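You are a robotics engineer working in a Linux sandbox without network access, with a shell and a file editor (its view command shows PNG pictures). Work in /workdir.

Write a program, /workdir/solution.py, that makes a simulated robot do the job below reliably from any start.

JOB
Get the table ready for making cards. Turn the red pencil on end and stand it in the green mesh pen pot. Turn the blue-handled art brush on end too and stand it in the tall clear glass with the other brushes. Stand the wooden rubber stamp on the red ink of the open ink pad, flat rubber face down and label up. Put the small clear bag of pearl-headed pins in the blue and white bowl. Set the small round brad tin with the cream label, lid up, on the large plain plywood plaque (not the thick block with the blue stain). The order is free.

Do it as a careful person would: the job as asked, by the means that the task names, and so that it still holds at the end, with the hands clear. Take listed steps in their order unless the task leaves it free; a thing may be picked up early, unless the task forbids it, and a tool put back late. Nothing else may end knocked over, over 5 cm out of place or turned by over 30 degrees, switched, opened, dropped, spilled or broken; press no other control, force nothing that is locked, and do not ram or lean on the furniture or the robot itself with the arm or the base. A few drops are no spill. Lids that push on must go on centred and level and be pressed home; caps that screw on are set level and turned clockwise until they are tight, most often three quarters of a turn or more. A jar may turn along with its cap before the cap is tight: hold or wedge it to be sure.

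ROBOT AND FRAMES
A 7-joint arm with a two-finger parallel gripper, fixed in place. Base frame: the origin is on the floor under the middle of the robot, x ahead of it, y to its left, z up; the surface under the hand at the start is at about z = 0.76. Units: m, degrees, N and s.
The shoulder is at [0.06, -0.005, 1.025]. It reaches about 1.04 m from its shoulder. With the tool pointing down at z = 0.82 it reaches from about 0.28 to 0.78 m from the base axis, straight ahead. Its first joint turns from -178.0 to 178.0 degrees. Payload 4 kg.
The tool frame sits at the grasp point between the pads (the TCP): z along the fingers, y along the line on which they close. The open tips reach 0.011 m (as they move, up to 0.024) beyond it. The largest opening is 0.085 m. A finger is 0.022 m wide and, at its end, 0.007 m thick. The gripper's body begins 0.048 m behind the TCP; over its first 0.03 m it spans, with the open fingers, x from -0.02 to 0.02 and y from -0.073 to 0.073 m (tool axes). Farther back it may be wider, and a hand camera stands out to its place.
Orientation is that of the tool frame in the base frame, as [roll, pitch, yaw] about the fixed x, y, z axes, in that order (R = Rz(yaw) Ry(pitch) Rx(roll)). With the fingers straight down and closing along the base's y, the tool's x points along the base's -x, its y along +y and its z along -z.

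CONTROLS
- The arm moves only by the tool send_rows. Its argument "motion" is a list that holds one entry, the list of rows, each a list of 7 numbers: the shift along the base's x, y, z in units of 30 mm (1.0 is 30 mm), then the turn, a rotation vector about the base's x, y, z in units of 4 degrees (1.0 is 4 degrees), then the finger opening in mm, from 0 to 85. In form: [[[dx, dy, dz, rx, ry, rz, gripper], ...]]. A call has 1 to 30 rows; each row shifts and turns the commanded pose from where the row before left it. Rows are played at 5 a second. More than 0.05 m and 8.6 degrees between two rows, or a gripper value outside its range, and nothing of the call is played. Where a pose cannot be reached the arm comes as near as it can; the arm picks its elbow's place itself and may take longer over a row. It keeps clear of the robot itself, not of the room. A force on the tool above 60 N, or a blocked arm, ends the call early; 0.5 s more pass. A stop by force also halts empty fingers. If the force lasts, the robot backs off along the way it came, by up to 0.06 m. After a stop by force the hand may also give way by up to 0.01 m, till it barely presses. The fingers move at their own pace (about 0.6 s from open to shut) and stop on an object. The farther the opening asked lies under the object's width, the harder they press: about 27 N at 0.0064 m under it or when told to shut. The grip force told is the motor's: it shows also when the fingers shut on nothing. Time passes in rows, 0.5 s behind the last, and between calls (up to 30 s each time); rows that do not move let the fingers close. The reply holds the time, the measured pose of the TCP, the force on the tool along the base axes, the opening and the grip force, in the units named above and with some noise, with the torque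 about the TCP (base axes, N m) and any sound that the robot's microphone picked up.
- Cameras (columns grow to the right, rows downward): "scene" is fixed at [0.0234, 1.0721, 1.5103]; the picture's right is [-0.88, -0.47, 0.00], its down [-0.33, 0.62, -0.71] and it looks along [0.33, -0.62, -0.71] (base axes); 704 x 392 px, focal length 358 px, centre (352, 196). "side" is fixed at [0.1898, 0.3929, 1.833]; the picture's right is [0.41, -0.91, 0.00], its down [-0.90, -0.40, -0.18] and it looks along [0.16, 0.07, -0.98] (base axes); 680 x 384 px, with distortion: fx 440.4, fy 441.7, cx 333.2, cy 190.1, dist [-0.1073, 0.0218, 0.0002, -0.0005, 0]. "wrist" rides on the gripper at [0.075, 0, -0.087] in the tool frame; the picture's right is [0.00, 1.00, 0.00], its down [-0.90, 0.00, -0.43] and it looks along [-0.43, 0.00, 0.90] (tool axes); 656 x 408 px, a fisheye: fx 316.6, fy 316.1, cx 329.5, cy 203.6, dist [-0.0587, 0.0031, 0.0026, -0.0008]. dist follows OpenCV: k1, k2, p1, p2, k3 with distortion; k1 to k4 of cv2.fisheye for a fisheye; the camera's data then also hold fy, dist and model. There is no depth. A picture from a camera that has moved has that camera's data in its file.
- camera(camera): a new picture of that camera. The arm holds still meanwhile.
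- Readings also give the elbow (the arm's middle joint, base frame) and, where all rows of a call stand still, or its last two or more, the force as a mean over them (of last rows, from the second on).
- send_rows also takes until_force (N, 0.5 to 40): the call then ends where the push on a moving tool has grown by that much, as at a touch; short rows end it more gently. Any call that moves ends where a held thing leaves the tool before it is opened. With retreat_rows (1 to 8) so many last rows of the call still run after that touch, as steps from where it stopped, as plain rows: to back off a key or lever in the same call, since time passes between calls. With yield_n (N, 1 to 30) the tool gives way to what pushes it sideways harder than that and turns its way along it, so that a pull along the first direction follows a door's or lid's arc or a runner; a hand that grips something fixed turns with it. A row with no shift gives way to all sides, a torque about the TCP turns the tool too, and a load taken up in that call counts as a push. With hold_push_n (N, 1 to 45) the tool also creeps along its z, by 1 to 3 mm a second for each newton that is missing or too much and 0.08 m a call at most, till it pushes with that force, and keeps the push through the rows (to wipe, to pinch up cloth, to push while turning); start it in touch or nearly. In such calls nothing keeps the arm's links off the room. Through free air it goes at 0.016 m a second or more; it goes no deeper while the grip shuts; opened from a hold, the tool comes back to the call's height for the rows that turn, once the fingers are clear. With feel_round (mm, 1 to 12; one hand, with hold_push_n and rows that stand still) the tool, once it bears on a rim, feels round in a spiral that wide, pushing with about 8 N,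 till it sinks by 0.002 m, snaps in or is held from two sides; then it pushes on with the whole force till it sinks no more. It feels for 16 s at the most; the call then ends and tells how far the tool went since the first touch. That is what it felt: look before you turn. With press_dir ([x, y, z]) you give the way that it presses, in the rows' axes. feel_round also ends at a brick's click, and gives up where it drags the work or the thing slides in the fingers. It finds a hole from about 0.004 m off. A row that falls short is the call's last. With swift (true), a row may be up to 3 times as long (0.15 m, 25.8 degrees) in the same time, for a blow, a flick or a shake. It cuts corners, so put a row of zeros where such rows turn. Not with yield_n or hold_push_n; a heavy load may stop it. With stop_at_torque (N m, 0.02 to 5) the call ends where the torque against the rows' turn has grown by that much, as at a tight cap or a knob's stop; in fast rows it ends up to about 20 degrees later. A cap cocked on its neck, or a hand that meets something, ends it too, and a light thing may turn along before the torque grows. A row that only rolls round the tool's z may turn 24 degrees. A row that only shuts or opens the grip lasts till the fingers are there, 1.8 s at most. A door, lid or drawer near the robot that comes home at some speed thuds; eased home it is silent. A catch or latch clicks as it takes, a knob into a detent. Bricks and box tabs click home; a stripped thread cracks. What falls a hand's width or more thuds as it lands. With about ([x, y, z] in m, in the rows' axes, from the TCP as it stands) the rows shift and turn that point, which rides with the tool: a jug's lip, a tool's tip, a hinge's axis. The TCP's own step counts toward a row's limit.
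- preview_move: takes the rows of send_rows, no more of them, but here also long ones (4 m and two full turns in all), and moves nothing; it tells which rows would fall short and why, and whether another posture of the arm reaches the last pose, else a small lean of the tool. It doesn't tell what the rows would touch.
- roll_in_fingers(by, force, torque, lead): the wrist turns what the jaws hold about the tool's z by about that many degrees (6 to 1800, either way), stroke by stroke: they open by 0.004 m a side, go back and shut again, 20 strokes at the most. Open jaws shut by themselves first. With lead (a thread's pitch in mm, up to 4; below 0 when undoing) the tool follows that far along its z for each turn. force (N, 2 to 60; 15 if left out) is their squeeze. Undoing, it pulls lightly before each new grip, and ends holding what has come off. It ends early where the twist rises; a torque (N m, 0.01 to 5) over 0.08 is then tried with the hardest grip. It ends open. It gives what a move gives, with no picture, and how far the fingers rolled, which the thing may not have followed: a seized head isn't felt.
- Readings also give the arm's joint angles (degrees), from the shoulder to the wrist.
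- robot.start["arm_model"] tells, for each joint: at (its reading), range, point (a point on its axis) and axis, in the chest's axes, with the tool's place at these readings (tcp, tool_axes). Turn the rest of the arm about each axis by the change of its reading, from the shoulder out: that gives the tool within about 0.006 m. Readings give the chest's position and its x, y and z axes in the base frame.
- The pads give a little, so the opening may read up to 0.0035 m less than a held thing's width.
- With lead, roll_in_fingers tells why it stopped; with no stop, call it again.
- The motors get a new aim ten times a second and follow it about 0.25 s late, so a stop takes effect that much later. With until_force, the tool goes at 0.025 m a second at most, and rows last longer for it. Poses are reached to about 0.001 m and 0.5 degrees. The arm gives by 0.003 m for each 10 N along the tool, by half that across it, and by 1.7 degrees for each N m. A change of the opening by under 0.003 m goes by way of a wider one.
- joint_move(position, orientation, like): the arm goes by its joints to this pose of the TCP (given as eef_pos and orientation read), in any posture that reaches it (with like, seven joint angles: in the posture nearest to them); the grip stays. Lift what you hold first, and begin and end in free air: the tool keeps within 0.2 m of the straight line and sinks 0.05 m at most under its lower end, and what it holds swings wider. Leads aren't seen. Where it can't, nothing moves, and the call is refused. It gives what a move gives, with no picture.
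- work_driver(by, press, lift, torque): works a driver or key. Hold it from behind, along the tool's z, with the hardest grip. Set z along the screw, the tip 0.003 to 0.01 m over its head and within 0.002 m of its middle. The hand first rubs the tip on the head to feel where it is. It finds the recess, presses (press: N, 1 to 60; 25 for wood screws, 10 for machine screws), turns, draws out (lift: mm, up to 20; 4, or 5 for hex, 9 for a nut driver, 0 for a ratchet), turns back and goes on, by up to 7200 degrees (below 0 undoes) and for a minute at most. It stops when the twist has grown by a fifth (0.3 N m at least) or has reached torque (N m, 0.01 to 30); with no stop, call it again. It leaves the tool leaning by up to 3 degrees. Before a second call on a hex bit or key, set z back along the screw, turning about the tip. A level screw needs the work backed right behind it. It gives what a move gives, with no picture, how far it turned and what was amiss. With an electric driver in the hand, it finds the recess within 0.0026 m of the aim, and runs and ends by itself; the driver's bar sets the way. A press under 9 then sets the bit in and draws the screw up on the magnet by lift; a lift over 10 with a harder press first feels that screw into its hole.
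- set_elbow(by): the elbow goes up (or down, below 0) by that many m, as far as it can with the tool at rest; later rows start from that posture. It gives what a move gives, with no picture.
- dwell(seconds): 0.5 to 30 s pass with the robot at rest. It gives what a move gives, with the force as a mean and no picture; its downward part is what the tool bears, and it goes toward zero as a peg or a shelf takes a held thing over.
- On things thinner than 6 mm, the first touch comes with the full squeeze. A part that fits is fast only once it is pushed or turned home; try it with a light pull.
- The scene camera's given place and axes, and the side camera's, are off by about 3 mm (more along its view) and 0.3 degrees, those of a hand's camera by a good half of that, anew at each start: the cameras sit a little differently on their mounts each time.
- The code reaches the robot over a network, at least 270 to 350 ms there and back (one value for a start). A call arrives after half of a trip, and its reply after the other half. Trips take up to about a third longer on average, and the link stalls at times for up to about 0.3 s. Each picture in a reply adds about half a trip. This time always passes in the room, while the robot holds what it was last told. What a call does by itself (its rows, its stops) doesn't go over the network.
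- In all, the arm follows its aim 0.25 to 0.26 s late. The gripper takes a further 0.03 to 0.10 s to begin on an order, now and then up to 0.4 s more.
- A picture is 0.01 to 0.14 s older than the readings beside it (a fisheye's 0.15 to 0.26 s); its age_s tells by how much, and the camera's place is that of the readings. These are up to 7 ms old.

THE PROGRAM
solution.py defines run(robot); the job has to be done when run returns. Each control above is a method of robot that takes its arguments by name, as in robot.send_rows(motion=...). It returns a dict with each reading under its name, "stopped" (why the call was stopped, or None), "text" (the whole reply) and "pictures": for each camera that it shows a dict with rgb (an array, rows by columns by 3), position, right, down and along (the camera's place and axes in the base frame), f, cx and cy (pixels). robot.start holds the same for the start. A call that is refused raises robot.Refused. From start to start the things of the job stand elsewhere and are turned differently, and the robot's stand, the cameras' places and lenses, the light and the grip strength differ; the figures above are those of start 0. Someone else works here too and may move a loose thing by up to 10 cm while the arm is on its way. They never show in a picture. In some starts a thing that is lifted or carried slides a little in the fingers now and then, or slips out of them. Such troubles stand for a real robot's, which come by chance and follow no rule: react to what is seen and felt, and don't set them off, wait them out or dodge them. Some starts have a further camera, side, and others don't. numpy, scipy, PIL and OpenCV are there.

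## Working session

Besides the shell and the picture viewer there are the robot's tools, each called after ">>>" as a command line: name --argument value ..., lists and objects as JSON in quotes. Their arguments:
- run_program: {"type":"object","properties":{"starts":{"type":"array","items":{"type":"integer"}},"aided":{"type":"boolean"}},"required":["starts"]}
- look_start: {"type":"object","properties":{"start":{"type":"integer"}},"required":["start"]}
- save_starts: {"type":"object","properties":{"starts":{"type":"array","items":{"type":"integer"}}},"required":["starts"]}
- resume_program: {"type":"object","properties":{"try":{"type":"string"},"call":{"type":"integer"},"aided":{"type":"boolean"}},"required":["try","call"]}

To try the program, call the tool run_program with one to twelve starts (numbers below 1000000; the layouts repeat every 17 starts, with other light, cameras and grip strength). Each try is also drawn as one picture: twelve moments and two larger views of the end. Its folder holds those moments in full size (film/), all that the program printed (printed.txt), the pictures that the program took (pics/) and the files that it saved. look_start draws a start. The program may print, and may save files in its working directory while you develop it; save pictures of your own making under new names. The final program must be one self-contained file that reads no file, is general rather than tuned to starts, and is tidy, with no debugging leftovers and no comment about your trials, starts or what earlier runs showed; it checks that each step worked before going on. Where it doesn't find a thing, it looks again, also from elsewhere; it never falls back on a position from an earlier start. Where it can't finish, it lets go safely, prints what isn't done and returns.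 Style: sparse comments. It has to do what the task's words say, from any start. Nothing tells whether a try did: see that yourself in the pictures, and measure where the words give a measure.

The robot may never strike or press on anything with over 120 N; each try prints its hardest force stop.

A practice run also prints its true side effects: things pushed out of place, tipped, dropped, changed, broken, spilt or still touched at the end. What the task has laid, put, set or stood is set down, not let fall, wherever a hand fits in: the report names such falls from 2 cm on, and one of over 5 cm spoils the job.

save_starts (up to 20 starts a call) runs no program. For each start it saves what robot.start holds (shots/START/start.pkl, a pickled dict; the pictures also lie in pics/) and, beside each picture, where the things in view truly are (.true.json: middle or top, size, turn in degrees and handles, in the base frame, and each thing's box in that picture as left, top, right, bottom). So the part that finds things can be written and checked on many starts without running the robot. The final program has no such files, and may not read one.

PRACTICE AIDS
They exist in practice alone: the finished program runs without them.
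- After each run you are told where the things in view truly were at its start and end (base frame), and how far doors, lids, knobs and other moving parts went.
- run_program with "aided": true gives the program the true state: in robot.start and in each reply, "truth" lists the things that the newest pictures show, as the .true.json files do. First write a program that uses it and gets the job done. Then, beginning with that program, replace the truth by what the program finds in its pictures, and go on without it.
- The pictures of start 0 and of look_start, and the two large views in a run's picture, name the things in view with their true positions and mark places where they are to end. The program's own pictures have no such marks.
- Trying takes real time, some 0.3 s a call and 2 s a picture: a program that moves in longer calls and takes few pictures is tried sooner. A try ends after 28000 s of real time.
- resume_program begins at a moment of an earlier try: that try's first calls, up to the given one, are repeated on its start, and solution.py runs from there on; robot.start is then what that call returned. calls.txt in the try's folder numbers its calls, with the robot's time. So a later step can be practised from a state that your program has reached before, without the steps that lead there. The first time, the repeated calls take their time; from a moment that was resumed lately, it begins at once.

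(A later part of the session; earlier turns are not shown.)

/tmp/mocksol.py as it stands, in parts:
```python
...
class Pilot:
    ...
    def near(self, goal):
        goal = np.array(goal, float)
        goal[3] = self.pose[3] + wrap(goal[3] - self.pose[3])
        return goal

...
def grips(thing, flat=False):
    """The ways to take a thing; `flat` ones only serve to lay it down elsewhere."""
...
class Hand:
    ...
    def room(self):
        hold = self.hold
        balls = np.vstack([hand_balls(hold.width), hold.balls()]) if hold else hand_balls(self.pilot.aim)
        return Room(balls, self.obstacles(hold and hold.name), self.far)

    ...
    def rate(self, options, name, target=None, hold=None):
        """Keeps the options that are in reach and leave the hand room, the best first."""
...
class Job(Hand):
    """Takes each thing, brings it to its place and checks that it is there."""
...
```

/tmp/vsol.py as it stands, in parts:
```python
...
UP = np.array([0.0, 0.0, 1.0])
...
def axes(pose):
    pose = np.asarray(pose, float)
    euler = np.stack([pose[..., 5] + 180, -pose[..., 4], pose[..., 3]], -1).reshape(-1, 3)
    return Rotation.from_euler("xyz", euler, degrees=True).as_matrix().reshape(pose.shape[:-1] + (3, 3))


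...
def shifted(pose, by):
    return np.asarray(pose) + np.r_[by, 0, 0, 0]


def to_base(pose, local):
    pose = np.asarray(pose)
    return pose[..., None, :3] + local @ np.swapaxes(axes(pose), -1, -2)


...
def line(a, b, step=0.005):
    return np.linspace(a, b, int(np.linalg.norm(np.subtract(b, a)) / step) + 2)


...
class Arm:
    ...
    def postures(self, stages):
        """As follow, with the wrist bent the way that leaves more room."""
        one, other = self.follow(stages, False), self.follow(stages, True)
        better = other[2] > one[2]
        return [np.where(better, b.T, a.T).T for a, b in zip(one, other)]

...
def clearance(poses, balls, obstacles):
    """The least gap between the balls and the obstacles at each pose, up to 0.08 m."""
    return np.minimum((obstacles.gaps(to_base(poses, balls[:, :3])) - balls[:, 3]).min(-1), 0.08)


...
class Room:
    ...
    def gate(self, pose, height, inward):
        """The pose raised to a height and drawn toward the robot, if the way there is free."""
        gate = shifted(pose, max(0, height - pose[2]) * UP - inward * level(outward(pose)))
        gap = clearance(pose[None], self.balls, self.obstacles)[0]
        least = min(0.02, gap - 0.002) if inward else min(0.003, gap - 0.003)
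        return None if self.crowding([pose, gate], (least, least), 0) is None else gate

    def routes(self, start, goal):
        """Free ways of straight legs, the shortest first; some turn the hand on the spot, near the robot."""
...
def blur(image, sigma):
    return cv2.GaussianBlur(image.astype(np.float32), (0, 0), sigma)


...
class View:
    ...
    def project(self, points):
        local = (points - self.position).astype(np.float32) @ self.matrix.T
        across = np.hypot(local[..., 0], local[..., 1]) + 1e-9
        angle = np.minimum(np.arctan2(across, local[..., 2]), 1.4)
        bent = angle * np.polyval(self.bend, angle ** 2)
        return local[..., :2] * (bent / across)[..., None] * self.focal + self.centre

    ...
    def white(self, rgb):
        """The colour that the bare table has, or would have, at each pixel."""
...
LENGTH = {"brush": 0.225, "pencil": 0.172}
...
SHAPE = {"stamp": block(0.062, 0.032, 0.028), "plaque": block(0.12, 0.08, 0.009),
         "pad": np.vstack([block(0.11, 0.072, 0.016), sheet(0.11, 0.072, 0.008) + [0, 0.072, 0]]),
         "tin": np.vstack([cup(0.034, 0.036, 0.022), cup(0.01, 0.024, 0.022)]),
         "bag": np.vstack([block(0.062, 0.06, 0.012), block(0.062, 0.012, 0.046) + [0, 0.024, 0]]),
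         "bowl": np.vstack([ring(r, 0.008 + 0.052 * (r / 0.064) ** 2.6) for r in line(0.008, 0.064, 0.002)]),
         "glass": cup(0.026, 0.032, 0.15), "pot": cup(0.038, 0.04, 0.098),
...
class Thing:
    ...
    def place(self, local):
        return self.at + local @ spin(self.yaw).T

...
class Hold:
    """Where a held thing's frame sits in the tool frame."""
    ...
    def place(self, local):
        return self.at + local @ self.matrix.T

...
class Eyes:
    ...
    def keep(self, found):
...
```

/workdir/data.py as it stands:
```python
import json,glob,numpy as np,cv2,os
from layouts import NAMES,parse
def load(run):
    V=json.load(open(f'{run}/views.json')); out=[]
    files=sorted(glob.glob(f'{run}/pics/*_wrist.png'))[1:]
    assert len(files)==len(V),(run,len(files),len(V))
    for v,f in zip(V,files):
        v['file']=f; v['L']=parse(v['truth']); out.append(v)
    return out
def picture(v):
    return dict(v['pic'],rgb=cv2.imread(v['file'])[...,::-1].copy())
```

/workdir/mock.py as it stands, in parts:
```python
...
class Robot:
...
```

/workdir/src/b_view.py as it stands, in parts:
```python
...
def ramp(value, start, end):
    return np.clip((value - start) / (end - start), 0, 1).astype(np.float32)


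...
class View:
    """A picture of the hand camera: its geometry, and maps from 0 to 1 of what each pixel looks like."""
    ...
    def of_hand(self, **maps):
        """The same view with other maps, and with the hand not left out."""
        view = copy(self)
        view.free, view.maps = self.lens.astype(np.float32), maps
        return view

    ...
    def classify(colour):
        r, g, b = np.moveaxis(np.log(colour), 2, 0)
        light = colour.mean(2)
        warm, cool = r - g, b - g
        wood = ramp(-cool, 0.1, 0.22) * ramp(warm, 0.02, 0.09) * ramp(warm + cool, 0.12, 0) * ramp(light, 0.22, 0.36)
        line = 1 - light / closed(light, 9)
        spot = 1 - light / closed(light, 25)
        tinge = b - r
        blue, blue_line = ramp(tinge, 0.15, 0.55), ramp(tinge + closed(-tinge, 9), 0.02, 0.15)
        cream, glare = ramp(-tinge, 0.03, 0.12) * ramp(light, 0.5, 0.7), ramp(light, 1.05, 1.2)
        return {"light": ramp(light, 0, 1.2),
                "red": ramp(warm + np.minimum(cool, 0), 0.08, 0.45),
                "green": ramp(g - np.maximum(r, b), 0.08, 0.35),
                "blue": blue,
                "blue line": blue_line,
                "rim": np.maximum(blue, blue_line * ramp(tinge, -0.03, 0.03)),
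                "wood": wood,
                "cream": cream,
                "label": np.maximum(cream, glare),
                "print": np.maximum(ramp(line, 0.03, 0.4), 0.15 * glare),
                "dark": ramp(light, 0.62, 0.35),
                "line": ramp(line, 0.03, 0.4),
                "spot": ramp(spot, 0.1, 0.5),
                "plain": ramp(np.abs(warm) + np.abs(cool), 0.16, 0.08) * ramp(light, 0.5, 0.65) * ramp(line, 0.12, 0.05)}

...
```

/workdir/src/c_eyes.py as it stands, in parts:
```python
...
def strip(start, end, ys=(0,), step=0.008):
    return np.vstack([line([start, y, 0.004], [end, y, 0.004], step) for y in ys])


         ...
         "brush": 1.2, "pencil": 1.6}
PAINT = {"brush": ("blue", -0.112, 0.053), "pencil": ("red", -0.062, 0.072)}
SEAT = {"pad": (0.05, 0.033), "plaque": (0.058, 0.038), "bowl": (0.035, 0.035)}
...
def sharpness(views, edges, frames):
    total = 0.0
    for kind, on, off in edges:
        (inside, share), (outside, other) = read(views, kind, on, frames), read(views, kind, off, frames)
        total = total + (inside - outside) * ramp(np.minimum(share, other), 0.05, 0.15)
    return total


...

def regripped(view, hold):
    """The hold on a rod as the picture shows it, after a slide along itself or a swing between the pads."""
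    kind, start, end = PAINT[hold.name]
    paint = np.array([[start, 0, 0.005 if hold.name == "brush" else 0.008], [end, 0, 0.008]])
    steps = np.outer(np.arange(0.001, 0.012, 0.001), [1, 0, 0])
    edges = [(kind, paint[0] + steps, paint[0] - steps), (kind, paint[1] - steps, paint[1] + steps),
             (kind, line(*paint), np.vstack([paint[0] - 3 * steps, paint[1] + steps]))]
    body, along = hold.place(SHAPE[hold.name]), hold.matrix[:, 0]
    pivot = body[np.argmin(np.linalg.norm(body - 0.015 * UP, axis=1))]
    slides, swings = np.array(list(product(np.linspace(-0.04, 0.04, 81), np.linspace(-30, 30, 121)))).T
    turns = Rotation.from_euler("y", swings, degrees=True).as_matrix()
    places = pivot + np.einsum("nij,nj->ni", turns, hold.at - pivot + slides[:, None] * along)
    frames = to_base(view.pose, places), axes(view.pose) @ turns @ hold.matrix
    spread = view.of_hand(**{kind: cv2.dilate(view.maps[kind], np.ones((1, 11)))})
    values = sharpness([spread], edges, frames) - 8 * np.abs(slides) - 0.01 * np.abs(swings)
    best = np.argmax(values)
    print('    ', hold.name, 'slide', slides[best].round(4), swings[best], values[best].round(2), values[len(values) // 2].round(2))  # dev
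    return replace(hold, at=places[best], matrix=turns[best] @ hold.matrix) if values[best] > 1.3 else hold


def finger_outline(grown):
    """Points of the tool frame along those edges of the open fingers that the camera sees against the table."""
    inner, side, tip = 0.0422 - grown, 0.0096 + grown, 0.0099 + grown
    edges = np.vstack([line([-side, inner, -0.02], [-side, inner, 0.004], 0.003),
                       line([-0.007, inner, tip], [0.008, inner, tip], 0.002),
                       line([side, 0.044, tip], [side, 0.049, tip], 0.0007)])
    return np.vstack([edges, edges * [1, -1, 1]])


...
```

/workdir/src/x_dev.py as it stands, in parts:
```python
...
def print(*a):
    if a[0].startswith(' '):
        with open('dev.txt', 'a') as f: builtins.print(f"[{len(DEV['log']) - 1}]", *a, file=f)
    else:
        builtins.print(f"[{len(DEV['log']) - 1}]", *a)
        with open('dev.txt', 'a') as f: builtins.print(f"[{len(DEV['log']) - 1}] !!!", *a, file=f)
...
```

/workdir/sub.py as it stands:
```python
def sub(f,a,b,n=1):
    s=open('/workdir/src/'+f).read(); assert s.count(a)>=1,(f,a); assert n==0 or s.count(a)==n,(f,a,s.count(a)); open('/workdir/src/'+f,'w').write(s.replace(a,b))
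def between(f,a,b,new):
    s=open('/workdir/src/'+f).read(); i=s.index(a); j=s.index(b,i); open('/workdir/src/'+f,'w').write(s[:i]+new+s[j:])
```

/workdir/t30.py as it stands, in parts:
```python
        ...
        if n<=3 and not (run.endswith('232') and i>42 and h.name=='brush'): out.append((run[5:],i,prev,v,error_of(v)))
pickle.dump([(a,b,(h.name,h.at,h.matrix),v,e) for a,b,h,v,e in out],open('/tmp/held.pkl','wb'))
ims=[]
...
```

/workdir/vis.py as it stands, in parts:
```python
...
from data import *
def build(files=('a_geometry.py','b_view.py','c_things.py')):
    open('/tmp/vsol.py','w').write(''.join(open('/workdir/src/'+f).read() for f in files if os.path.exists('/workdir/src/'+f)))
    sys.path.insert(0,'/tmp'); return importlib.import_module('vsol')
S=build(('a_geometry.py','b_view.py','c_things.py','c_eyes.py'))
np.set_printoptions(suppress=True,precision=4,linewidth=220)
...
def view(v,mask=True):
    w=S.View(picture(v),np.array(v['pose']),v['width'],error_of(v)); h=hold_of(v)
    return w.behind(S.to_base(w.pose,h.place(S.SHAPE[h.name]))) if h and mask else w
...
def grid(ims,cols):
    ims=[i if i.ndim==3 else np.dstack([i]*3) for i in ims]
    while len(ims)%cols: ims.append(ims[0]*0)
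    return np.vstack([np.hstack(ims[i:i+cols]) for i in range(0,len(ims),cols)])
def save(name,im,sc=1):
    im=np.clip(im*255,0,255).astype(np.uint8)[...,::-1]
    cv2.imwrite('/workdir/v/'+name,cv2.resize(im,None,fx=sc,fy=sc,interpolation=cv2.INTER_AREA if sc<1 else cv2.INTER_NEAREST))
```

View /workdir/v/a.png

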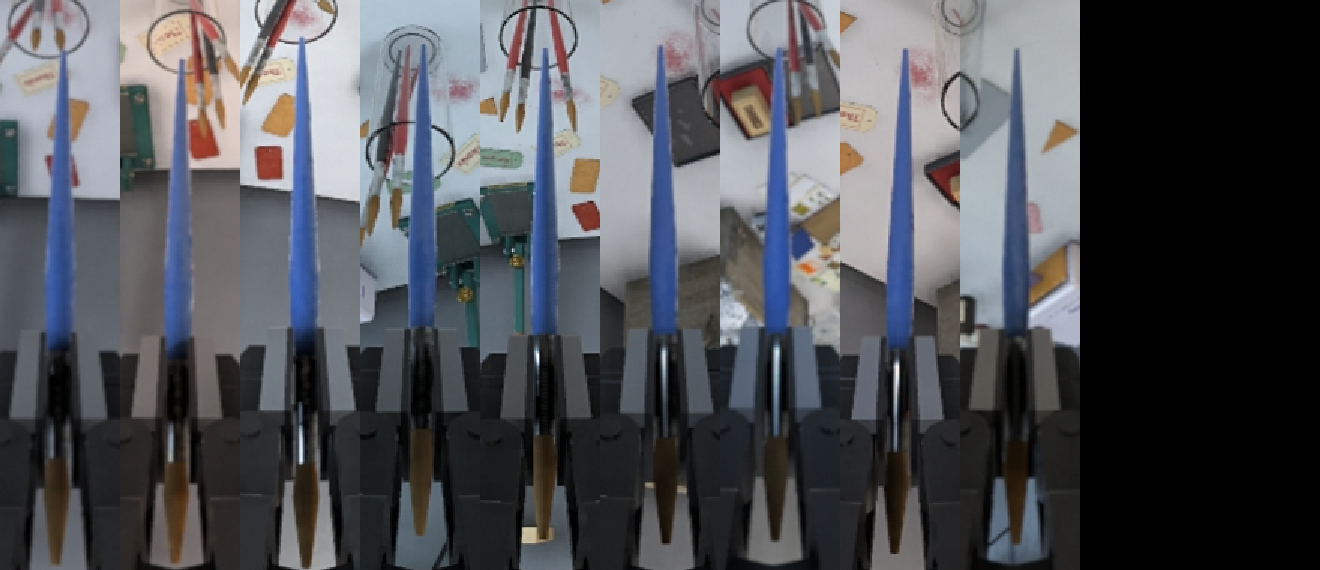

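```bash
cd /workdir && export OMP_NUM_THREADS=1 OPENBLAS_NUM_THREADS=1 && cp -r src src_bak3 && python3 - <<'E'
from sub import *
sub('b_view.py','''                "blue line": blue_line,
''','''                "deep blue": ramp(tinge, 0.4, 0.7),
                "blue line": blue_line,
''')
sub('c_eyes.py','''PAINT = {"brush": ("blue", -0.112, 0.053), "pencil": ("red", -0.062, 0.072)}''','''PAINT = {"brush": ("blue", "deep blue", -0.112, 0.053), "pencil": ("red", "red", -0.062, 0.072)}''')
sub('c_eyes.py','''    kind, start, end = PAINT[hold.name]
''','''    faint, strong, start, end = PAINT[hold.name]
''')
sub('c_eyes.py','''    edges = [(kind, paint[0] + steps, paint[0] - steps), (kind, paint[1] - steps, paint[1] + steps),
             (kind, line(*paint), np.vstack([paint[0] - 3 * steps, paint[1] + steps]))]''','''    edges = [(faint, paint[0] + steps, paint[0] - steps), (strong, paint[1] - steps, paint[1] + steps),
             (strong, line(*paint), np.vstack([paint[0] - 3 * steps, paint[1] + steps]))]''')
sub('c_eyes.py','''    spread = view.of_hand(**{kind: cv2.dilate(view.maps[kind], np.ones((1, 11)))})''','''    spread = view.of_hand(**{kind: cv2.dilate(view.maps[kind], np.ones((1, 11))) for kind in (faint, strong)})''')
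E
cat sub.py; cat > t31.py <<'E'
from vis import *
import pickle
from dataclasses import replace
from scipy.spatial.transform import Rotation
D=pickle.load(open('/tmp/held.pkl','rb')); rng=np.random.default_rng(0); bad=0
for run,i,(n,at,M),v,e in D:
    h=S.Hold(n,at,M,0); w=S.View(picture(v),np.array(v['pose']),v['width'],e)
    o=io.StringIO()
    with contextlib.redirect_stdout(o): g=S.regripped(w,h)
    ends=np.array([[-S.LENGTH[n]/2,0,.004],[S.LENGTH[n]/2,0,.004]]); errs=[]
    for k in range(4):
        sl,sw=rng.uniform(-.025,.025),rng.uniform(-15,15); R=Rotation.from_euler('y',sw,degrees=True).as_matrix()
        body=g.place(S.SHAPE[n]); piv=body[np.argmin(np.linalg.norm(body-.015*S.UP,axis=1))]
        f=replace(g,at=piv+R@(g.at-piv+sl*g.matrix[:,0]),matrix=R@g.matrix)
        with contextlib.redirect_stdout(io.StringIO()): r=S.regripped(w,f)
        errs.append(round(1000*np.linalg.norm(r.place(ends)-g.place(ends),axis=1).max()))
    print(run,i,o.getvalue().strip(),errs)
E
python3 t31.py
```

```text
def sub(f,a,b,n=1):
    s=open('/workdir/src/'+f).read(); assert s.count(a)>=1,(f,a); assert n==0 or s.count(a)==n,(f,a,s.count(a)); open('/workdir/src/'+f,'w').write(s.replace(a,b))
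def between(f,a,b,new):
    s=open('/workdir/src/'+f).read(); i=s.index(a); j=s.index(b,i); open('/workdir/src/'+f,'w').write(s[:i]+new+s[j:])
012_start204 56 brush slide 0.002 -5.0 2.12 1.57 [6, 6, 1, 1]
012_start204 57 brush slide 0.002 -2.5 2.24 1.51 [1, 1, 1, 1]
012_start204 58 brush slide 0.002 -5.0 2.59 1.54 [1, 1, 1, 0]
012_start204 66 pencil slide -0.005 0.5 2.79 1.99 [0, 2, 1, 1]
012_start204 67 pencil slide -0.006 0.5 2.76 1.9 [1, 1, 1, 1]
012_start204 68 pencil slide -0.006 0.5 2.8 1.89 [1, 1, 2, 1]
012_start207 51 brush slide 0.001 -1.0 2.32 1.91 [0, 1, 1, 1]
012_start207 52 brush slide 0.002 -1.5 2.44 1.76 [1, 1, 0, 1]
012_start207 53 brush slide 0.002 -2.0 2.41 1.89 [1, 1, 1, 2]
012_start207 68 pencil slide -0.002 1.0 2.79 2.68 [1, 1, 0, 1]
012_start207 69 pencil slide -0.002 1.0 2.81 2.68 [0, 1, 0, 1]
012_start207 70 pencil slide -0.002 1.0 2.78 2.68 [1, 1, 41, 0]
012_start219 48 brush slide 0.001 -1.0 2.7 2.13 [1, 1, 0, 1]
012_start219 49 brush slide 0.001 -1.0 2.8 2.4 [1, 1, 0, 0]
012_start219 53 brush slide 0.001 -2.0 1.69 1.25 [0, 0, 1, 1]
012_start219 79 pencil slide 0.007 0.5 2.79 1.1 [1, 1, 1, 1]
012_start219 80 pencil slide 0.008 1.0 2.77 1.0 [1, 0, 1, 1]
012_start219 81 pencil slide 0.008 1.0 2.79 0.87 [0, 0, 1, 1]
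013_start221 53 brush slide 0.0 -1.5 2.25 1.87 [1, 1, 1, 1]
013_start221 54 brush slide 0.001 -1.5 2.32 1.71 [0, 1, 1, 1]
013_start221 55 brush slide 0.001 -1.5 2.51 1.79 [0, 1, 1, 1]
013_start221 63 pencil slide -0.003 -0.5 2.81 2.22 [1, 1, 1, 1]
013_start221 64 pencil slide -0.003 0.0 2.81 2.3 [1, 1, 0, 1]
013_start221 65 pencil slide -0.003 0.0 2.78 2.31 [2, 1, 0, 1]
013_start225 53 brush slide 0.001 -1.0 2.59 2.22 [1, 0, 1, 1]
013_start225 54 brush slide 0.001 -1.0 2.65 2.08 [1, 1, 1, 1]
013_start225 55 brush slide 0.001 -1.0 2.51 1.98 [1, 1, 0, 0]
013_start225 66 pencil slide -0.002 0.0 2.7 2.45 [1, 0, 1, 1]
013_start225 67 pencil slide -0.002 0.0 2.77 2.54 [0, 1, 0, 1]
013_start225 68 pencil slide -0.002 0.0 2.71 2.47 [2, 1, 39, 2]
013_start229 41 brush slide 0.001 -1.5 2.69 2.0 [0, 0, 1, 1]
013_start229 42 brush slide 0.002 -1.0 2.64 1.89 [1, 1, 0, 1]
013_start229 43 brush slide 0.001 -1.5 2.64 1.9 [1, 1, 1, 1]
013_start229 51 pencil slide -0.001 0.0 2.81 2.72 [0, 1, 2, 1]
013_start229 52 pencil slide -0.001 0.0 2.78 2.63 [1, 1, 1, 1]
013_start229 53 pencil slide -0.001 0.0 2.77 2.62 [1, 1, 1, 0]
013_start232 37 brush slide 0.0 -1.5 2.53 1.9 [1, 1, 0, 0]
013_start232 41 brush slide 0.002 -2.0 2.52 1.62 [1, 1, 2, 2]
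013_start232 42 brush slide 0.002 -2.0 2.56 1.59 [1, 1, 1, 1]
013_start232 77 pencil slide 0.001 0.0 2.83 2.69 [2, 1, 1, 1]
013_start232 78 pencil slide 0.001 0.5 2.84 2.69 [0, 1, 1, 1]
013_start232 79 pencil slide 0.001 0.5 2.84 2.81 [1, 0, 1, 0]
013_start236 45 brush slide 0.003 0.0 2.8 2.29 [1, 1, 1, 0]
013_start236 46 brush slide 0.002 0.0 2.84 2.48 [1, 1, 2, 1]
013_start236 47 brush slide 0.002 0.0 2.83 2.63 [1, 0, 1, 1]
013_start236 59 pencil slide 0.002 0.5 2.81 2.48 [1, 1, 1, 1]
013_start236 60 pencil slide 0.003 0.0 2.82 2.2 [1, 0, 0, 0]
013_start236 61 pencil slide 0.002 0.5 2.8 2.49 [0, 1, 0, 1]
013_start237 39 brush slide 0.002 -1.5 1.35 0.98 [34, 0, 23, 29]
013_start237 40 brush slide 0.001 -2.0 1.49 1.12 [1, 33, 1, 1]
013_start237 41 brush slide 0.001 -4.5 1.42 1.18 [46, 29, 48, 34]
013_start237 49 pencil slide -0.002 0.0 2.82 2.56 [1, 0, 1, 1]
013_start237 50 pencil slide -0.002 0.0 2.79 2.51 [1, 1, 1, 0]
013_start237 51 pencil slide -0.002 -0.5 2.75 2.44 [0, 1, 1, 1]
```

```bash
cd /workdir && export OMP_NUM_THREADS=1 OPENBLAS_NUM_THREADS=1 && cat > t32.py <<'E'
from vis import *
import pickle
D=pickle.load(open('/tmp/held.pkl','rb')); ims=[]
for run,i,(n,at,M),v,e in D:
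    if n!='brush': continue
    h=S.Hold(n,at,M,0); pic=picture(v); w=S.View(pic,np.array(v['pose']),v['width'],e)
    rgb=S.blur(pic['rgb'],.6)+4; c=rgb/w.white(rgb); t=np.log(c[...,2]/c[...,0]); td=cv2.dilate(t,np.ones((1,11)))
    xs=np.r_[np.arange(-.13,-.085,.005),-.03,.02,.045,.05,.055,.06,.07]
    P=w.project(S.to_base(w.pose,h.place(np.column_stack([xs,0*xs,0*xs+.005])))).round().astype(int).clip(0,407)
    print(run[4:],i,(100*td[P[:,1],P[:,0]]).round().astype(int),(10*cv2.dilate(w.maps['blue line'],np.ones((1,11)))[P[:9,1],P[:9,0]]).round().astype(int))
    im=pic['rgb']/255.; p=w.project(S.to_base(w.pose,h.place(np.array([[-.1125,0,.005]]))))[0]; cv2.line(im,(int(p[0])+8,int(p[1])),(int(p[0])+20,int(p[1])),(0,1,0),1)
    ims.append(im[15:85,305:355])
save('a.png',grid(ims,9),3)
E
python3 t32.py
```

```text
start204 56 [ 0  1  1  1  1  7 24 22 27 72 90 93 93 14 10 -5] [ 3  4  5  1  0  3 10 10 10]
start204 57 [-13 -19 -18 -21 -18   5  22  34  40  72  86  95  92  18  10   3] [ 0  0  0  0  0  3 10 10 10]
start204 58 [-4 -2  1  1  1  1  1  1 23 72 81 94 95  7 11  1] [ 0  0  2  0  0  0  0  0 10]
start207 51 [-14  -2   0   0   7  33  37  45  45  74  92 100  92   3  -2  -4] [ 1  4  1  0  4 10 10 10 10]
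start207 52 [  1   1   1   1   4  24  38  47  51  73  87 100  93  20   0  -6] [ 0  0  0  0  1 10 10 10 10]
start207 53 [-18 -18 -18  -5   6  29  36  47  58  71  82  95  89  15  -2  -8] [ 1  1  1  0  3 10 10 10 10]
start219 48 [-11 -12  -6  -2   1  40  49  55  59  80 102  98  93   3   8  40] [ 0  0  0  1  1 10 10 10 10]
start219 49 [  0   0   1   0   5  48  55  59  63  83 100 102 101   6   8  34] [ 0  0  0  0  2 10 10 10 10]
start219 53 [-13 -18 -18 -18 -22   9  29  33  37  48  59  64  78   0   0   8] [ 1  2  0 10  0 10 10 10 10]
start221 53 [ 1  2 -1  2  0 28 38 41 44 67 73 83 84 -2 14 13] [ 0  0  0  2  0 10 10 10 10]
start221 54 [-1  0 -1 -2 -1 13 37 44 50 63 73 83 90 -1  6 27] [ 6  1  1  1  1 10 10 10 10]
start221 55 [ 1  1  0  1  1 14 41 49 57 63 72 84 90 -2 15 24] [ 0  0  0  0  0  8 10 10 10]
start225 53 [ 0  1  1  0  3 45 51 57 57 78 97 91 95  5  6 22] [ 0  0  0  0  1 10 10 10 10]
start225 54 [ 0  0  1  0  3 40 49 58 53 73 96 90 96  4  5 25] [ 0  0  0  0  1 10 10 10 10]
start225 55 [ 0  0  1  1  3 38 45 49 53 72 95 88 91  5 25 19] [ 0  0  0  0  1 10 10 10 10]
start229 41 [  1   0   1   0   0  33  49  56  61  79  83 103 100  11  22  36] [ 0  0  0  0  0 10 10 10 10]
start229 42 [ -7  -4  -2  -1   1  24  48  53  60  78  84 103 100  13  21  44] [ 0  0  0  0  1 10 10 10 10]
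start229 43 [  5   3   1 -24 -32  24  45  53  63  82  83 103 104  13  23  40] [ 1  0  0  0  3 10 10 10 10]
start232 37 [  2   2   1   2   3  32  53  57  61  93 116 116 114  24  27  58] [ 0  0  0  0  0 10 10 10 10]
start232 41 [  2   2   1   0   0   2  41  48  54  88  94 114 111  34  37  37] [ 0  0  0  0  0  0 10 10 10]
start232 42 [  2   2   1   2   1   7  38  48  58  88  95 112 109  32  37  48] [ 0  0  0  0  0  2 10 10 10]
start236 45 [  1   1   1   2  21  52  57  60  64  87  98 104 104  55  24  25] [ 0  0  0  0 10 10 10 10 10]
start236 46 [ -4  -1   0   1  30  54  60  70  73  87  86 104 103  18  15  26] [ 0  0  0  0 10 10 10 10 10]
start236 47 [  1   1   1   5  47  56  60  65  70  84  95 104 101  13  33  25] [ 0  0  0  2 10 10 10 10 10]
start237 39 [  0   0   0   0   1  17  24  28  31  51  55  64  61  -7 -15 -13] [ 0  0  0  0  0 10 10 10 10]
start237 40 [  0   0   0   0   1  15  25  30  32  49  56  66  61  -4 -19 -13] [ 0  0  0  0  0  9 10 10 10]
start237 41 [ -2   1   3   3   4  15  22  23  26  57  70  66  65 -18 -20 -11] [ 0  0  0  0  0  8 10 10 10]
```

View /workdir/v/a.png

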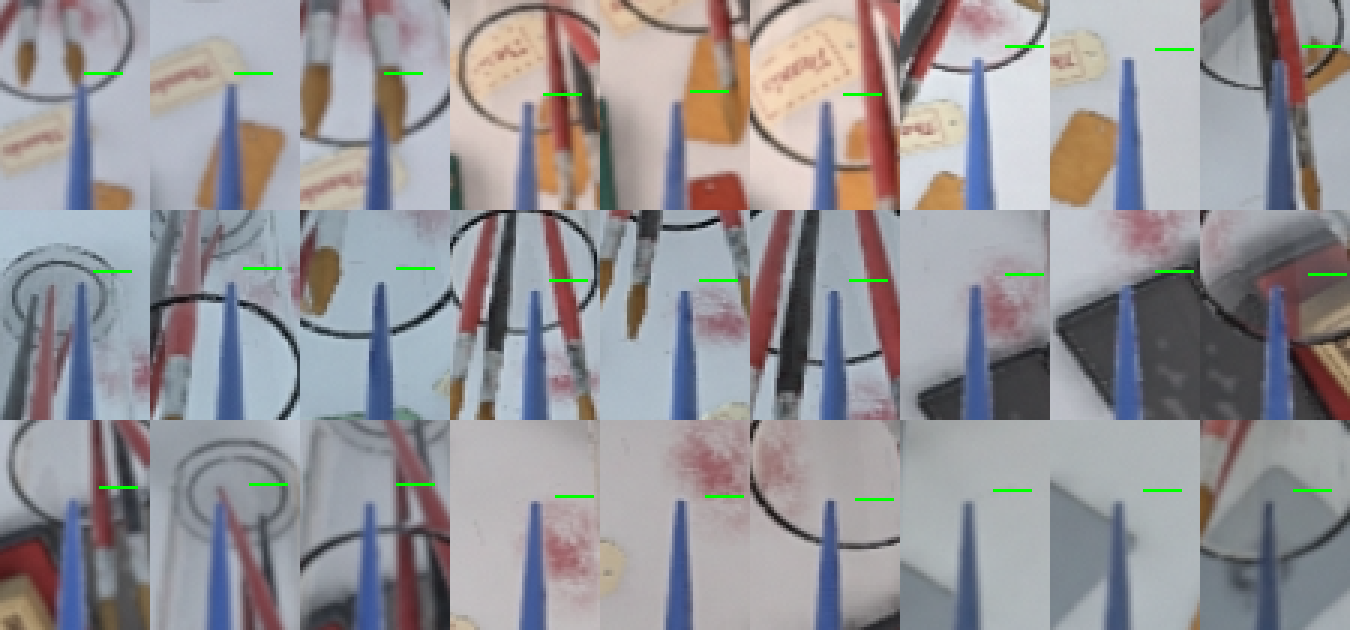

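```bash
cd /workdir && export OMP_NUM_THREADS=1 OPENBLAS_NUM_THREADS=1 && python3 - <<'E'
from sub import *
sub('b_view.py','''"deep blue": ramp(tinge, 0.4, 0.7),''','''"deep blue": ramp(tinge, 0, 1.3),''')
sub('c_eyes.py','''PAINT = {"brush": ("blue", "deep blue", -0.112, 0.053), "pencil": ("red", "red", -0.062, 0.072)}''',
'''# A rod's paint: its colour, the maps for its thin end and for its body, and where it begins and ends.
PAINT = {"brush": ("blue", "rim", "deep blue", -0.108, 0.053), "pencil": ("red", "red", "red", -0.062, 0.072)}''')
between('c_eyes.py','def regripped','def finger_outline','''def regripped(view, hold):
    """The hold on a rod as the picture shows it, if it has clearly slid along itself or swung between the pads."""
    _, thin, thick, start, end = PAINT[hold.name]
    paint = np.array([[start, 0, 0.005 if hold.name == "brush" else 0.008], [end, 0, 0.008]])
    thin, thick = (cv2.dilate(view.maps[kind], np.ones((1, 11))) for kind in (thin, thick))
    pixels = view.project(to_base(view.pose, hold.place(line(*paint))))
    full = np.percentile(cv2.remap(thick, pixels[None], None, cv2.INTER_LINEAR), 75)
    spread = view.of_hand(thin=thin, thick=ramp(thick, 0.55 * full, 0.8 * full + 0.01))
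    steps = np.outer(np.arange(0.001, 0.012, 0.001), [1, 0, 0])
    edges = [("thin", paint[0] + steps, paint[0] - steps), ("thick", paint[1] - steps, paint[1] + steps),
             ("thick", line(*paint), np.vstack([paint[0] - 3 * steps, paint[1] + steps]))]
    body, along = hold.place(SHAPE[hold.name]), hold.matrix[:, 0]
    pivot = body[np.argmin(np.linalg.norm(body - 0.015 * UP, axis=1))]
    slides, swings = np.array(list(product(np.linspace(-0.04, 0.04, 81), np.linspace(-30, 30, 121)))).T
    turns = Rotation.from_euler("y", swings, degrees=True).as_matrix()
    places = pivot + np.einsum("nij,nj->ni", turns, hold.at - pivot + slides[:, None] * along)
    frames = to_base(view.pose, places), axes(view.pose) @ turns @ hold.matrix
    values = sharpness([spread], edges, frames) - 8 * np.abs(slides) - 0.01 * np.abs(swings)
    best = np.argmax(values)
    print('    ', hold.name, 'slide', slides[best].round(4), swings[best], values[best].round(2), values[len(values) // 2].round(2))  # dev
    clear = values[best] > 1.5 and (abs(slides[best]) > 0.006 or abs(swings[best]) > 4.5)
    return replace(hold, at=places[best], matrix=turns[best] @ hold.matrix) if clear else hold


''')
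E
python3 t31.py
```

```text
012_start204 56 brush slide 0.002 -0.5 2.64 2.22 [2, 2, 2, 2]
012_start204 57 brush slide 0.002 -0.5 2.68 2.21 [2, 4, 3, 3]
012_start204 58 brush slide 0.002 -3.0 2.75 1.57 [9, 9, 9, 8]
012_start204 66 pencil slide -0.005 0.0 2.81 1.94 [5, 5, 5, 6]
012_start204 67 pencil slide -0.005 0.0 2.79 1.84 [5, 6, 6, 5]
012_start204 68 pencil slide -0.006 0.0 2.78 1.83 [5, 5, 6, 6]
012_start207 51 brush slide 0.001 0.5 2.69 2.5 [2, 2, 2, 3]
012_start207 52 brush slide 0.002 0.5 2.76 2.51 [3, 3, 3, 2]
012_start207 53 brush slide 0.002 0.5 2.79 2.63 [3, 3, 2, 2]
012_start207 68 pencil slide -0.001 0.5 2.81 2.72 [3, 6, 3, 2]
012_start207 69 pencil slide -0.002 0.5 2.81 2.68 [2, 2, 2, 2]
012_start207 70 pencil slide -0.001 0.5 2.82 2.74 [3, 2, 44, 2]
012_start219 48 brush slide 0.001 0.5 2.73 2.59 [2, 3, 3, 3]
012_start219 49 brush slide 0.001 0.5 2.76 2.68 [2, 2, 2, 1]
012_start219 53 brush slide 0.002 0.0 2.75 2.49 [2, 2, 2, 1]
012_start219 79 pencil slide 0.007 0.5 2.83 1.13 [1, 1, 1, 1]
012_start219 80 pencil slide 0.007 0.5 2.79 1.04 [0, 6, 1, 1]
012_start219 81 pencil slide 0.008 1.0 2.8 0.87 [0, 0, 7, 1]
013_start221 53 brush slide 0.001 0.0 2.69 2.67 [2, 1, 1, 1]
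013_start221 54 brush slide 0.001 0.0 2.77 2.57 [2, 2, 1, 1]
013_start221 55 brush slide 0.002 0.0 2.82 2.61 [1, 3, 1, 2]
013_start221 63 pencil slide -0.003 -0.5 2.8 2.19 [3, 3, 3, 3]
013_start221 64 pencil slide -0.003 0.0 2.79 2.26 [3, 3, 3, 3]
013_start221 65 pencil slide -0.003 -0.5 2.79 2.27 [3, 3, 6, 3]
013_start225 53 brush slide 0.001 0.5 2.65 2.58 [2, 2, 1, 2]
013_start225 54 brush slide 0.002 0.5 2.67 2.57 [2, 2, 10, 2]
013_start225 55 brush slide 0.001 0.0 2.74 2.64 [1, 2, 1, 2]
013_start225 66 pencil slide -0.002 0.0 2.68 2.42 [2, 2, 1, 2]
013_start225 67 pencil slide -0.002 0.0 2.77 2.52 [2, 2, 2, 2]
013_start225 68 pencil slide -0.002 0.0 2.7 2.47 [3, 3, 3, 3]
013_start229 41 brush slide 0.001 0.0 2.84 2.69 [1, 1, 2, 2]
013_start229 42 brush slide 0.002 0.0 2.77 2.5 [2, 2, 3, 7]
013_start229 43 brush slide 0.001 0.0 2.84 2.67 [3, 1, 2, 2]
013_start229 51 pencil slide -0.001 0.0 2.82 2.7 [9, 1, 1, 1]
013_start229 52 pencil slide -0.001 -0.5 2.78 2.59 [1, 2, 1, 2]
013_start229 53 pencil slide -0.001 -0.5 2.78 2.62 [2, 1, 1, 2]
013_start232 37 brush slide 0.001 0.0 2.63 2.57 [2, 2, 7, 9]
013_start232 41 brush slide 0.003 0.0 2.74 2.25 [3, 2, 3, 2]
013_start232 42 brush slide 0.002 -0.5 2.74 2.21 [4, 3, 2, 3]
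013_start232 77 pencil slide 0.001 0.0 2.87 2.72 [2, 2, 2, 2]
013_start232 78 pencil slide 0.001 0.0 2.87 2.69 [3, 2, 1, 1]
013_start232 79 pencil slide 0.0 0.0 2.89 2.89 [0, 0, 2, 0]
013_start236 45 brush slide 0.003 1.5 2.79 2.2 [5, 5, 5, 5]
013_start236 46 brush slide 0.002 1.5 2.82 2.3 [6, 4, 4, 4]
013_start236 47 brush slide 0.002 1.5 2.83 2.27 [19, 5, 5, 4]
013_start236 59 pencil slide 0.002 0.5 2.84 2.5 [2, 2, 3, 2]
013_start236 60 pencil slide 0.003 0.0 2.82 2.2 [3, 8, 3, 3]
013_start236 61 pencil slide 0.002 0.5 2.83 2.51 [2, 5, 2, 3]
013_start237 39 brush slide 0.002 0.0 2.75 2.41 [3, 2, 2, 3]
013_start237 40 brush slide 0.002 0.0 2.72 2.45 [3, 2, 3, 11]
013_start237 41 brush slide 0.002 0.0 2.62 2.41 [2, 2, 2, 2]
013_start237 49 pencil slide -0.002 0.0 2.8 2.55 [2, 2, 2, 2]
013_start237 50 pencil slide -0.002 0.0 2.8 2.52 [2, 2, 2, 2]
013_start237 51 pencil slide -0.002 -0.5 2.78 2.43 [5, 2, 3, 9]
```

```bash
cd /workdir && sed -n '18,60p' runs/013_start237/calls.txt | tr '\n' ';'; echo; export OMP_NUM_THREADS=1 OPENBLAS_NUM_THREADS=1; python3 mock.py 16 2>&1 | head -12 | cut -c1-200; python3 - <<'E'
import json,numpy as np
V=json.load(open('/workdir/runs/013_start237/views.json'))
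for i in range(5,13): print(i,V[i]['time'],np.round(V[i]['pose'],3),V[i]['tag'])
print(V[6]['things'])
E
```

```text
18 28.6 s send_rows;19 29.1 s camera;20 59.7 s preview_move;21 63.1 s send_rows;22 63.5 s camera;23 78.7 s preview_move;24 79.8 s send_rows;25 80.1 s camera;26 95.0 s preview_move;27 96.2 s send_rows;28 96.5 s camera;29 110.7 s preview_move;30 112.5 s send_rows;31 112.9 s camera;32 128.3 s preview_move;33 129.4 s send_rows;34 129.8 s camera;35 144.5 s preview_move;36 145.5 s send_rows;37 146.0 s camera;38 161.2 s preview_move;39 164.7 s send_rows;40 165.0 s camera;41 167.2 s preview_move;42 168.5 s send_rows;43 168.8 s camera;44 171.4 s send_rows;45 174.7 s send_rows;46 175.0 s camera;47 177.7 s send_rows;48 178.2 s camera;49 180.5 s send_rows;50 182.0 s send_rows;51 183.4 s send_rows;52 184.6 s preview_move;53 189.1 s send_rows;54 189.4 s camera;55 191.2 s send_rows;56 195.2 s send_rows;57 195.7 s camera;58 197.1 s send_rows;59 199.2 s send_rows;60 201.4 s send_rows;
     refresh stamp ([0.562, 0.019, 0.76, -49.0], 1.0, 1.0, 1.0, 1.5)
   shift stamp 4.12 [  -0.18    0.06    0.   -120.  ] 2.11
     refresh stamp ([0.562, 0.018, 0.76, -49.0], 1.0, 1.0, 1.0, 1.1)
     refresh stamp ([0.561, 0.019, 0.76, -49.0], 1.0, 1.0, 1.0, 1.9)
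     refresh stamp ([0.563, 0.019, 0.76, -49.0], 1.0, 1.0, 1.0, 1.9)
     width stamp 0.032 [0 0 0] tilt -0.0
     feel: the force on the tool changed [0.    0.    0.013] [0 0 0]
     landed stamp -0.0009375000000000355
     refresh stamp ([0.383, 0.079, 0.76, -169.0], 1.0, 1.0, 1.0, 1.2)
   grip stamp [   0.387    0.08     0.793 -169.      22.       0.   ] 0.62 None
     refresh stamp ([0.382, 0.079, 0.76, -169.0], 1.0, 1.0, 1.0, 1.2)
     refresh stamp ([0.383, 0.078, 0.76, -169.0], 1.0, 1.0, 1.0, 1.4)
5 28.6 [ 0.542  0.345  1.107 39.9   28.    -0.3  ] look/look_from/survey
6 63.1 [5.06e-01 1.80e-02 9.13e-01 2.30e+00 2.09e+01 1.00e-01] look/look_from/inspect
7 79.8 [5.05e-01 1.70e-02 9.13e-01 2.30e+00 2.09e+01 2.00e-01] look/look_from/inspect
8 96.2 [5.06e-01 1.60e-02 9.12e-01 2.30e+00 2.09e+01 2.00e-01] look/look_from/inspect
9 112.5 [ 5.04e-01  1.70e-02  9.12e-01  2.00e+00  2.07e+01 -3.00e-01] look/look_from/inspect
10 129.4 [5.06e-01 1.70e-02 9.12e-01 1.80e+00 2.09e+01 2.00e-01] look/look_from/inspect
11 145.5 [ 5.06e-01  1.70e-02  9.12e-01  2.40e+00  2.14e+01 -1.00e-01] look/look_from/inspect
12 164.7 [ 0.604  0.25   0.912 24.8   20.5   -0.1  ] look/look_from/inspect
{'stamp': [0.5646000000000003, 0.01970000000000046, 0.76, 130.6569575901598], 'pad': [0.8098000000000005, 0.07720000000000052, 0.76, 20.643513801813352], 'plaque': [0.3308000000000002, 0.5008000000000008, 0.76, 170.6220133614497], 'tin': [0.6580000000000005, 0.27360000000000073, 0.76, 0.0], 'bag': [0.4567000000000003, 0.26920000000000066, 0.76, 314.5234984760434], 'bowl': [0.4585000000000003, 0.6997000000000011, 0.76, 0.0], 'pot': [0.5428000000000004, 0.13900000000000057, 0.76, 0.0], 'glass': [0.5725000000000003, -0.08219999999999963, 0.76, 0.0], 'brush': [0.3385000000000002, -0.027099999999999583, 0.76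, 190.20371832715765], 'pencil': [0.30100000000000016, 0.1634000000000006, 0.76, 261.3331149971691]}
```

```bash
cd /workdir && export OMP_NUM_THREADS=1 OPENBLAS_NUM_THREADS=1 && cat > t33.py <<'E'
from mock import *
import json
V=json.load(open('runs/013_start237/views.json')); v=V[6]
r=Robot(16); job=S.Job(r)
for n,s in v['things'].items(): job.eyes.keep(Thing(n,np.array(s[:3]),s[3]))
job.far=.81
job.things['stamp']=Thing('stamp',np.array([.564,.019,.76]),131.15)
pose=np.array(v['pose']); q,_,room=r.arm.postures([pose[None]]); job.pilot.pose=pose; job.pilot.q=q[0]
firsts=job.rate(grips(job.things['stamp'],True),'stamp')[:5]
for f in firsts:
    job.pilot.aim=f.opening; room=job.room(); goal=job.pilot.near(f.poses[0])
    print(f.poses[0],f.opening,round(f.cost,2),'gaps',clearance(f.poses,room.balls,room.obstacles),'start gap',clearance(pose[None],room.balls,room.obstacles),'routes',len(room.routes(pose,goal)))
    print('  gates',[(room.gate(pose,h,i) is not None,room.gate(goal,h,i) is not None) for h in (.95,1.05,1.15) for i in (0,.1)])
    print('  up',clearance(np.array([shifted(goal,z*UP) for z in np.arange(0,.25,.02)]),room.balls,room.obstacles))
E
python3 t33.py
```

```text
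[  0.564   0.019   0.881 131.15    0.      0.   ] 0.058 2.5 gaps [0.009 0.004 0.004] start gap [0.031] routes 60
  gates [(True, True), (True, True), (True, True), (True, True), (True, True), (True, True)]
  up [0.009 0.009 0.008 0.015 0.017 0.016 0.021 0.026 0.033 0.046 0.063 0.08  0.08 ]
[  0.564   0.019   0.876 401.15    0.      0.   ] 0.085 3.13 gaps [0.003 0.004 0.004] start gap [0.026] routes 0
  gates [(True, False), (True, False), (True, False), (True, False), (True, False), (True, False)]
  up [ 0.003  0.    -0.002 -0.002 -0.002  0.001  0.005  0.011  0.024  0.041  0.06   0.079  0.08 ]
```

```bash
cd /workdir && grep -il "slip\|left the\|leaves" runs/*/printed.txt; for r in runs/01[0-3]*; do echo $r: $(grep -h "!!!\|^\[[0-9]*\] [a-z]*:" $r/printed.txt $r/dev.txt 2>/dev/null | sed 's/!!! //' | sort -u | cut -c1-90| tr '\n' ';'); done | cut -c1-600
```

```text
runs/012_start204/printed.txt
runs/012_start207/printed.txt
runs/010_start1:
runs/010_start20:
runs/010_start38:
runs/010_start56:
runs/011_start102:
runs/011_start108:
runs/011_start109:
runs/011_start110:
runs/011_start111:
runs/011_start112:
runs/011_start113:
runs/011_start114:
runs/011_start115:
runs/011_start116:
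runs/011_start117:
runs/011_start118:
runs/012_start204: [24] tin: the tin is not seen where it was;[28] tin: the tin is not seen where it was;[76] All five things are in their places.;[9] stamp: a move was stopped (stopped in row 15: the held thing left the tool; the comman;
runs/012_start207: [42] brush: a move was stopped (stopped in row 7: the held thing left the tool; the comman;[62] pencil: a move was stopped (stopped in row 8: the held thing left the tool; the comma;[82] All five things are in their places.;
runs/012_start219: [14] stamp: the pad is not seen where it was;[16] stamp: the pad is not seen where it was;[32] bag: things have been moved;[47] DBG 20 [ 0.6663 0.0306 1.2181 122.065 -37.9991 -0.4571] [ 0.6581 0.029 1;[49] brush: the glass is not seen where it was;[65] pencil: things have been moved;[69] pencil: things have been moved;[73] pencil: things have been moved;[89] All five things are in their places.;
runs/013_start221: [17] tin: the tin is not seen where it was;[21] tin: the tin is not seen where it was;[25] tin: the tin is not seen where it was;[73] All five things are in their places.;
runs/013_start225: [13] stamp: the stamp is not seen where it was;[17] stamp: the stamp is not seen where it was;[76] All five things are in their places.;[9] stamp: the stamp is not seen where it was;
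runs/013_start229: [61] All five things are in their places.;[8] stamp: the stamp is not seen where it was;
runs/013_start232: [37] brush: the brush has slid in the fingers;[43] brush: the brush has slid in the fingers;[47] brush: the brush has slid in the fingers;[60] pencil: the pencil is not seen where it was;[64] pencil: the pencil is not seen where it was;[68] pencil: the pencil is not seen where it was;[87] All five things are in their places.;
runs/013_start236: [69] All five things are in their places.;
runs/013_start237: [10] stamp: the arm finds no clear way;[11] stamp: the arm finds no clear way;[66] All five things are in their places.;[6] stamp: the arm finds no clear way;[7] stamp: the arm finds no clear way;[8] stamp: the arm finds no clear way;[9] stamp: the arm finds no clear way;
```

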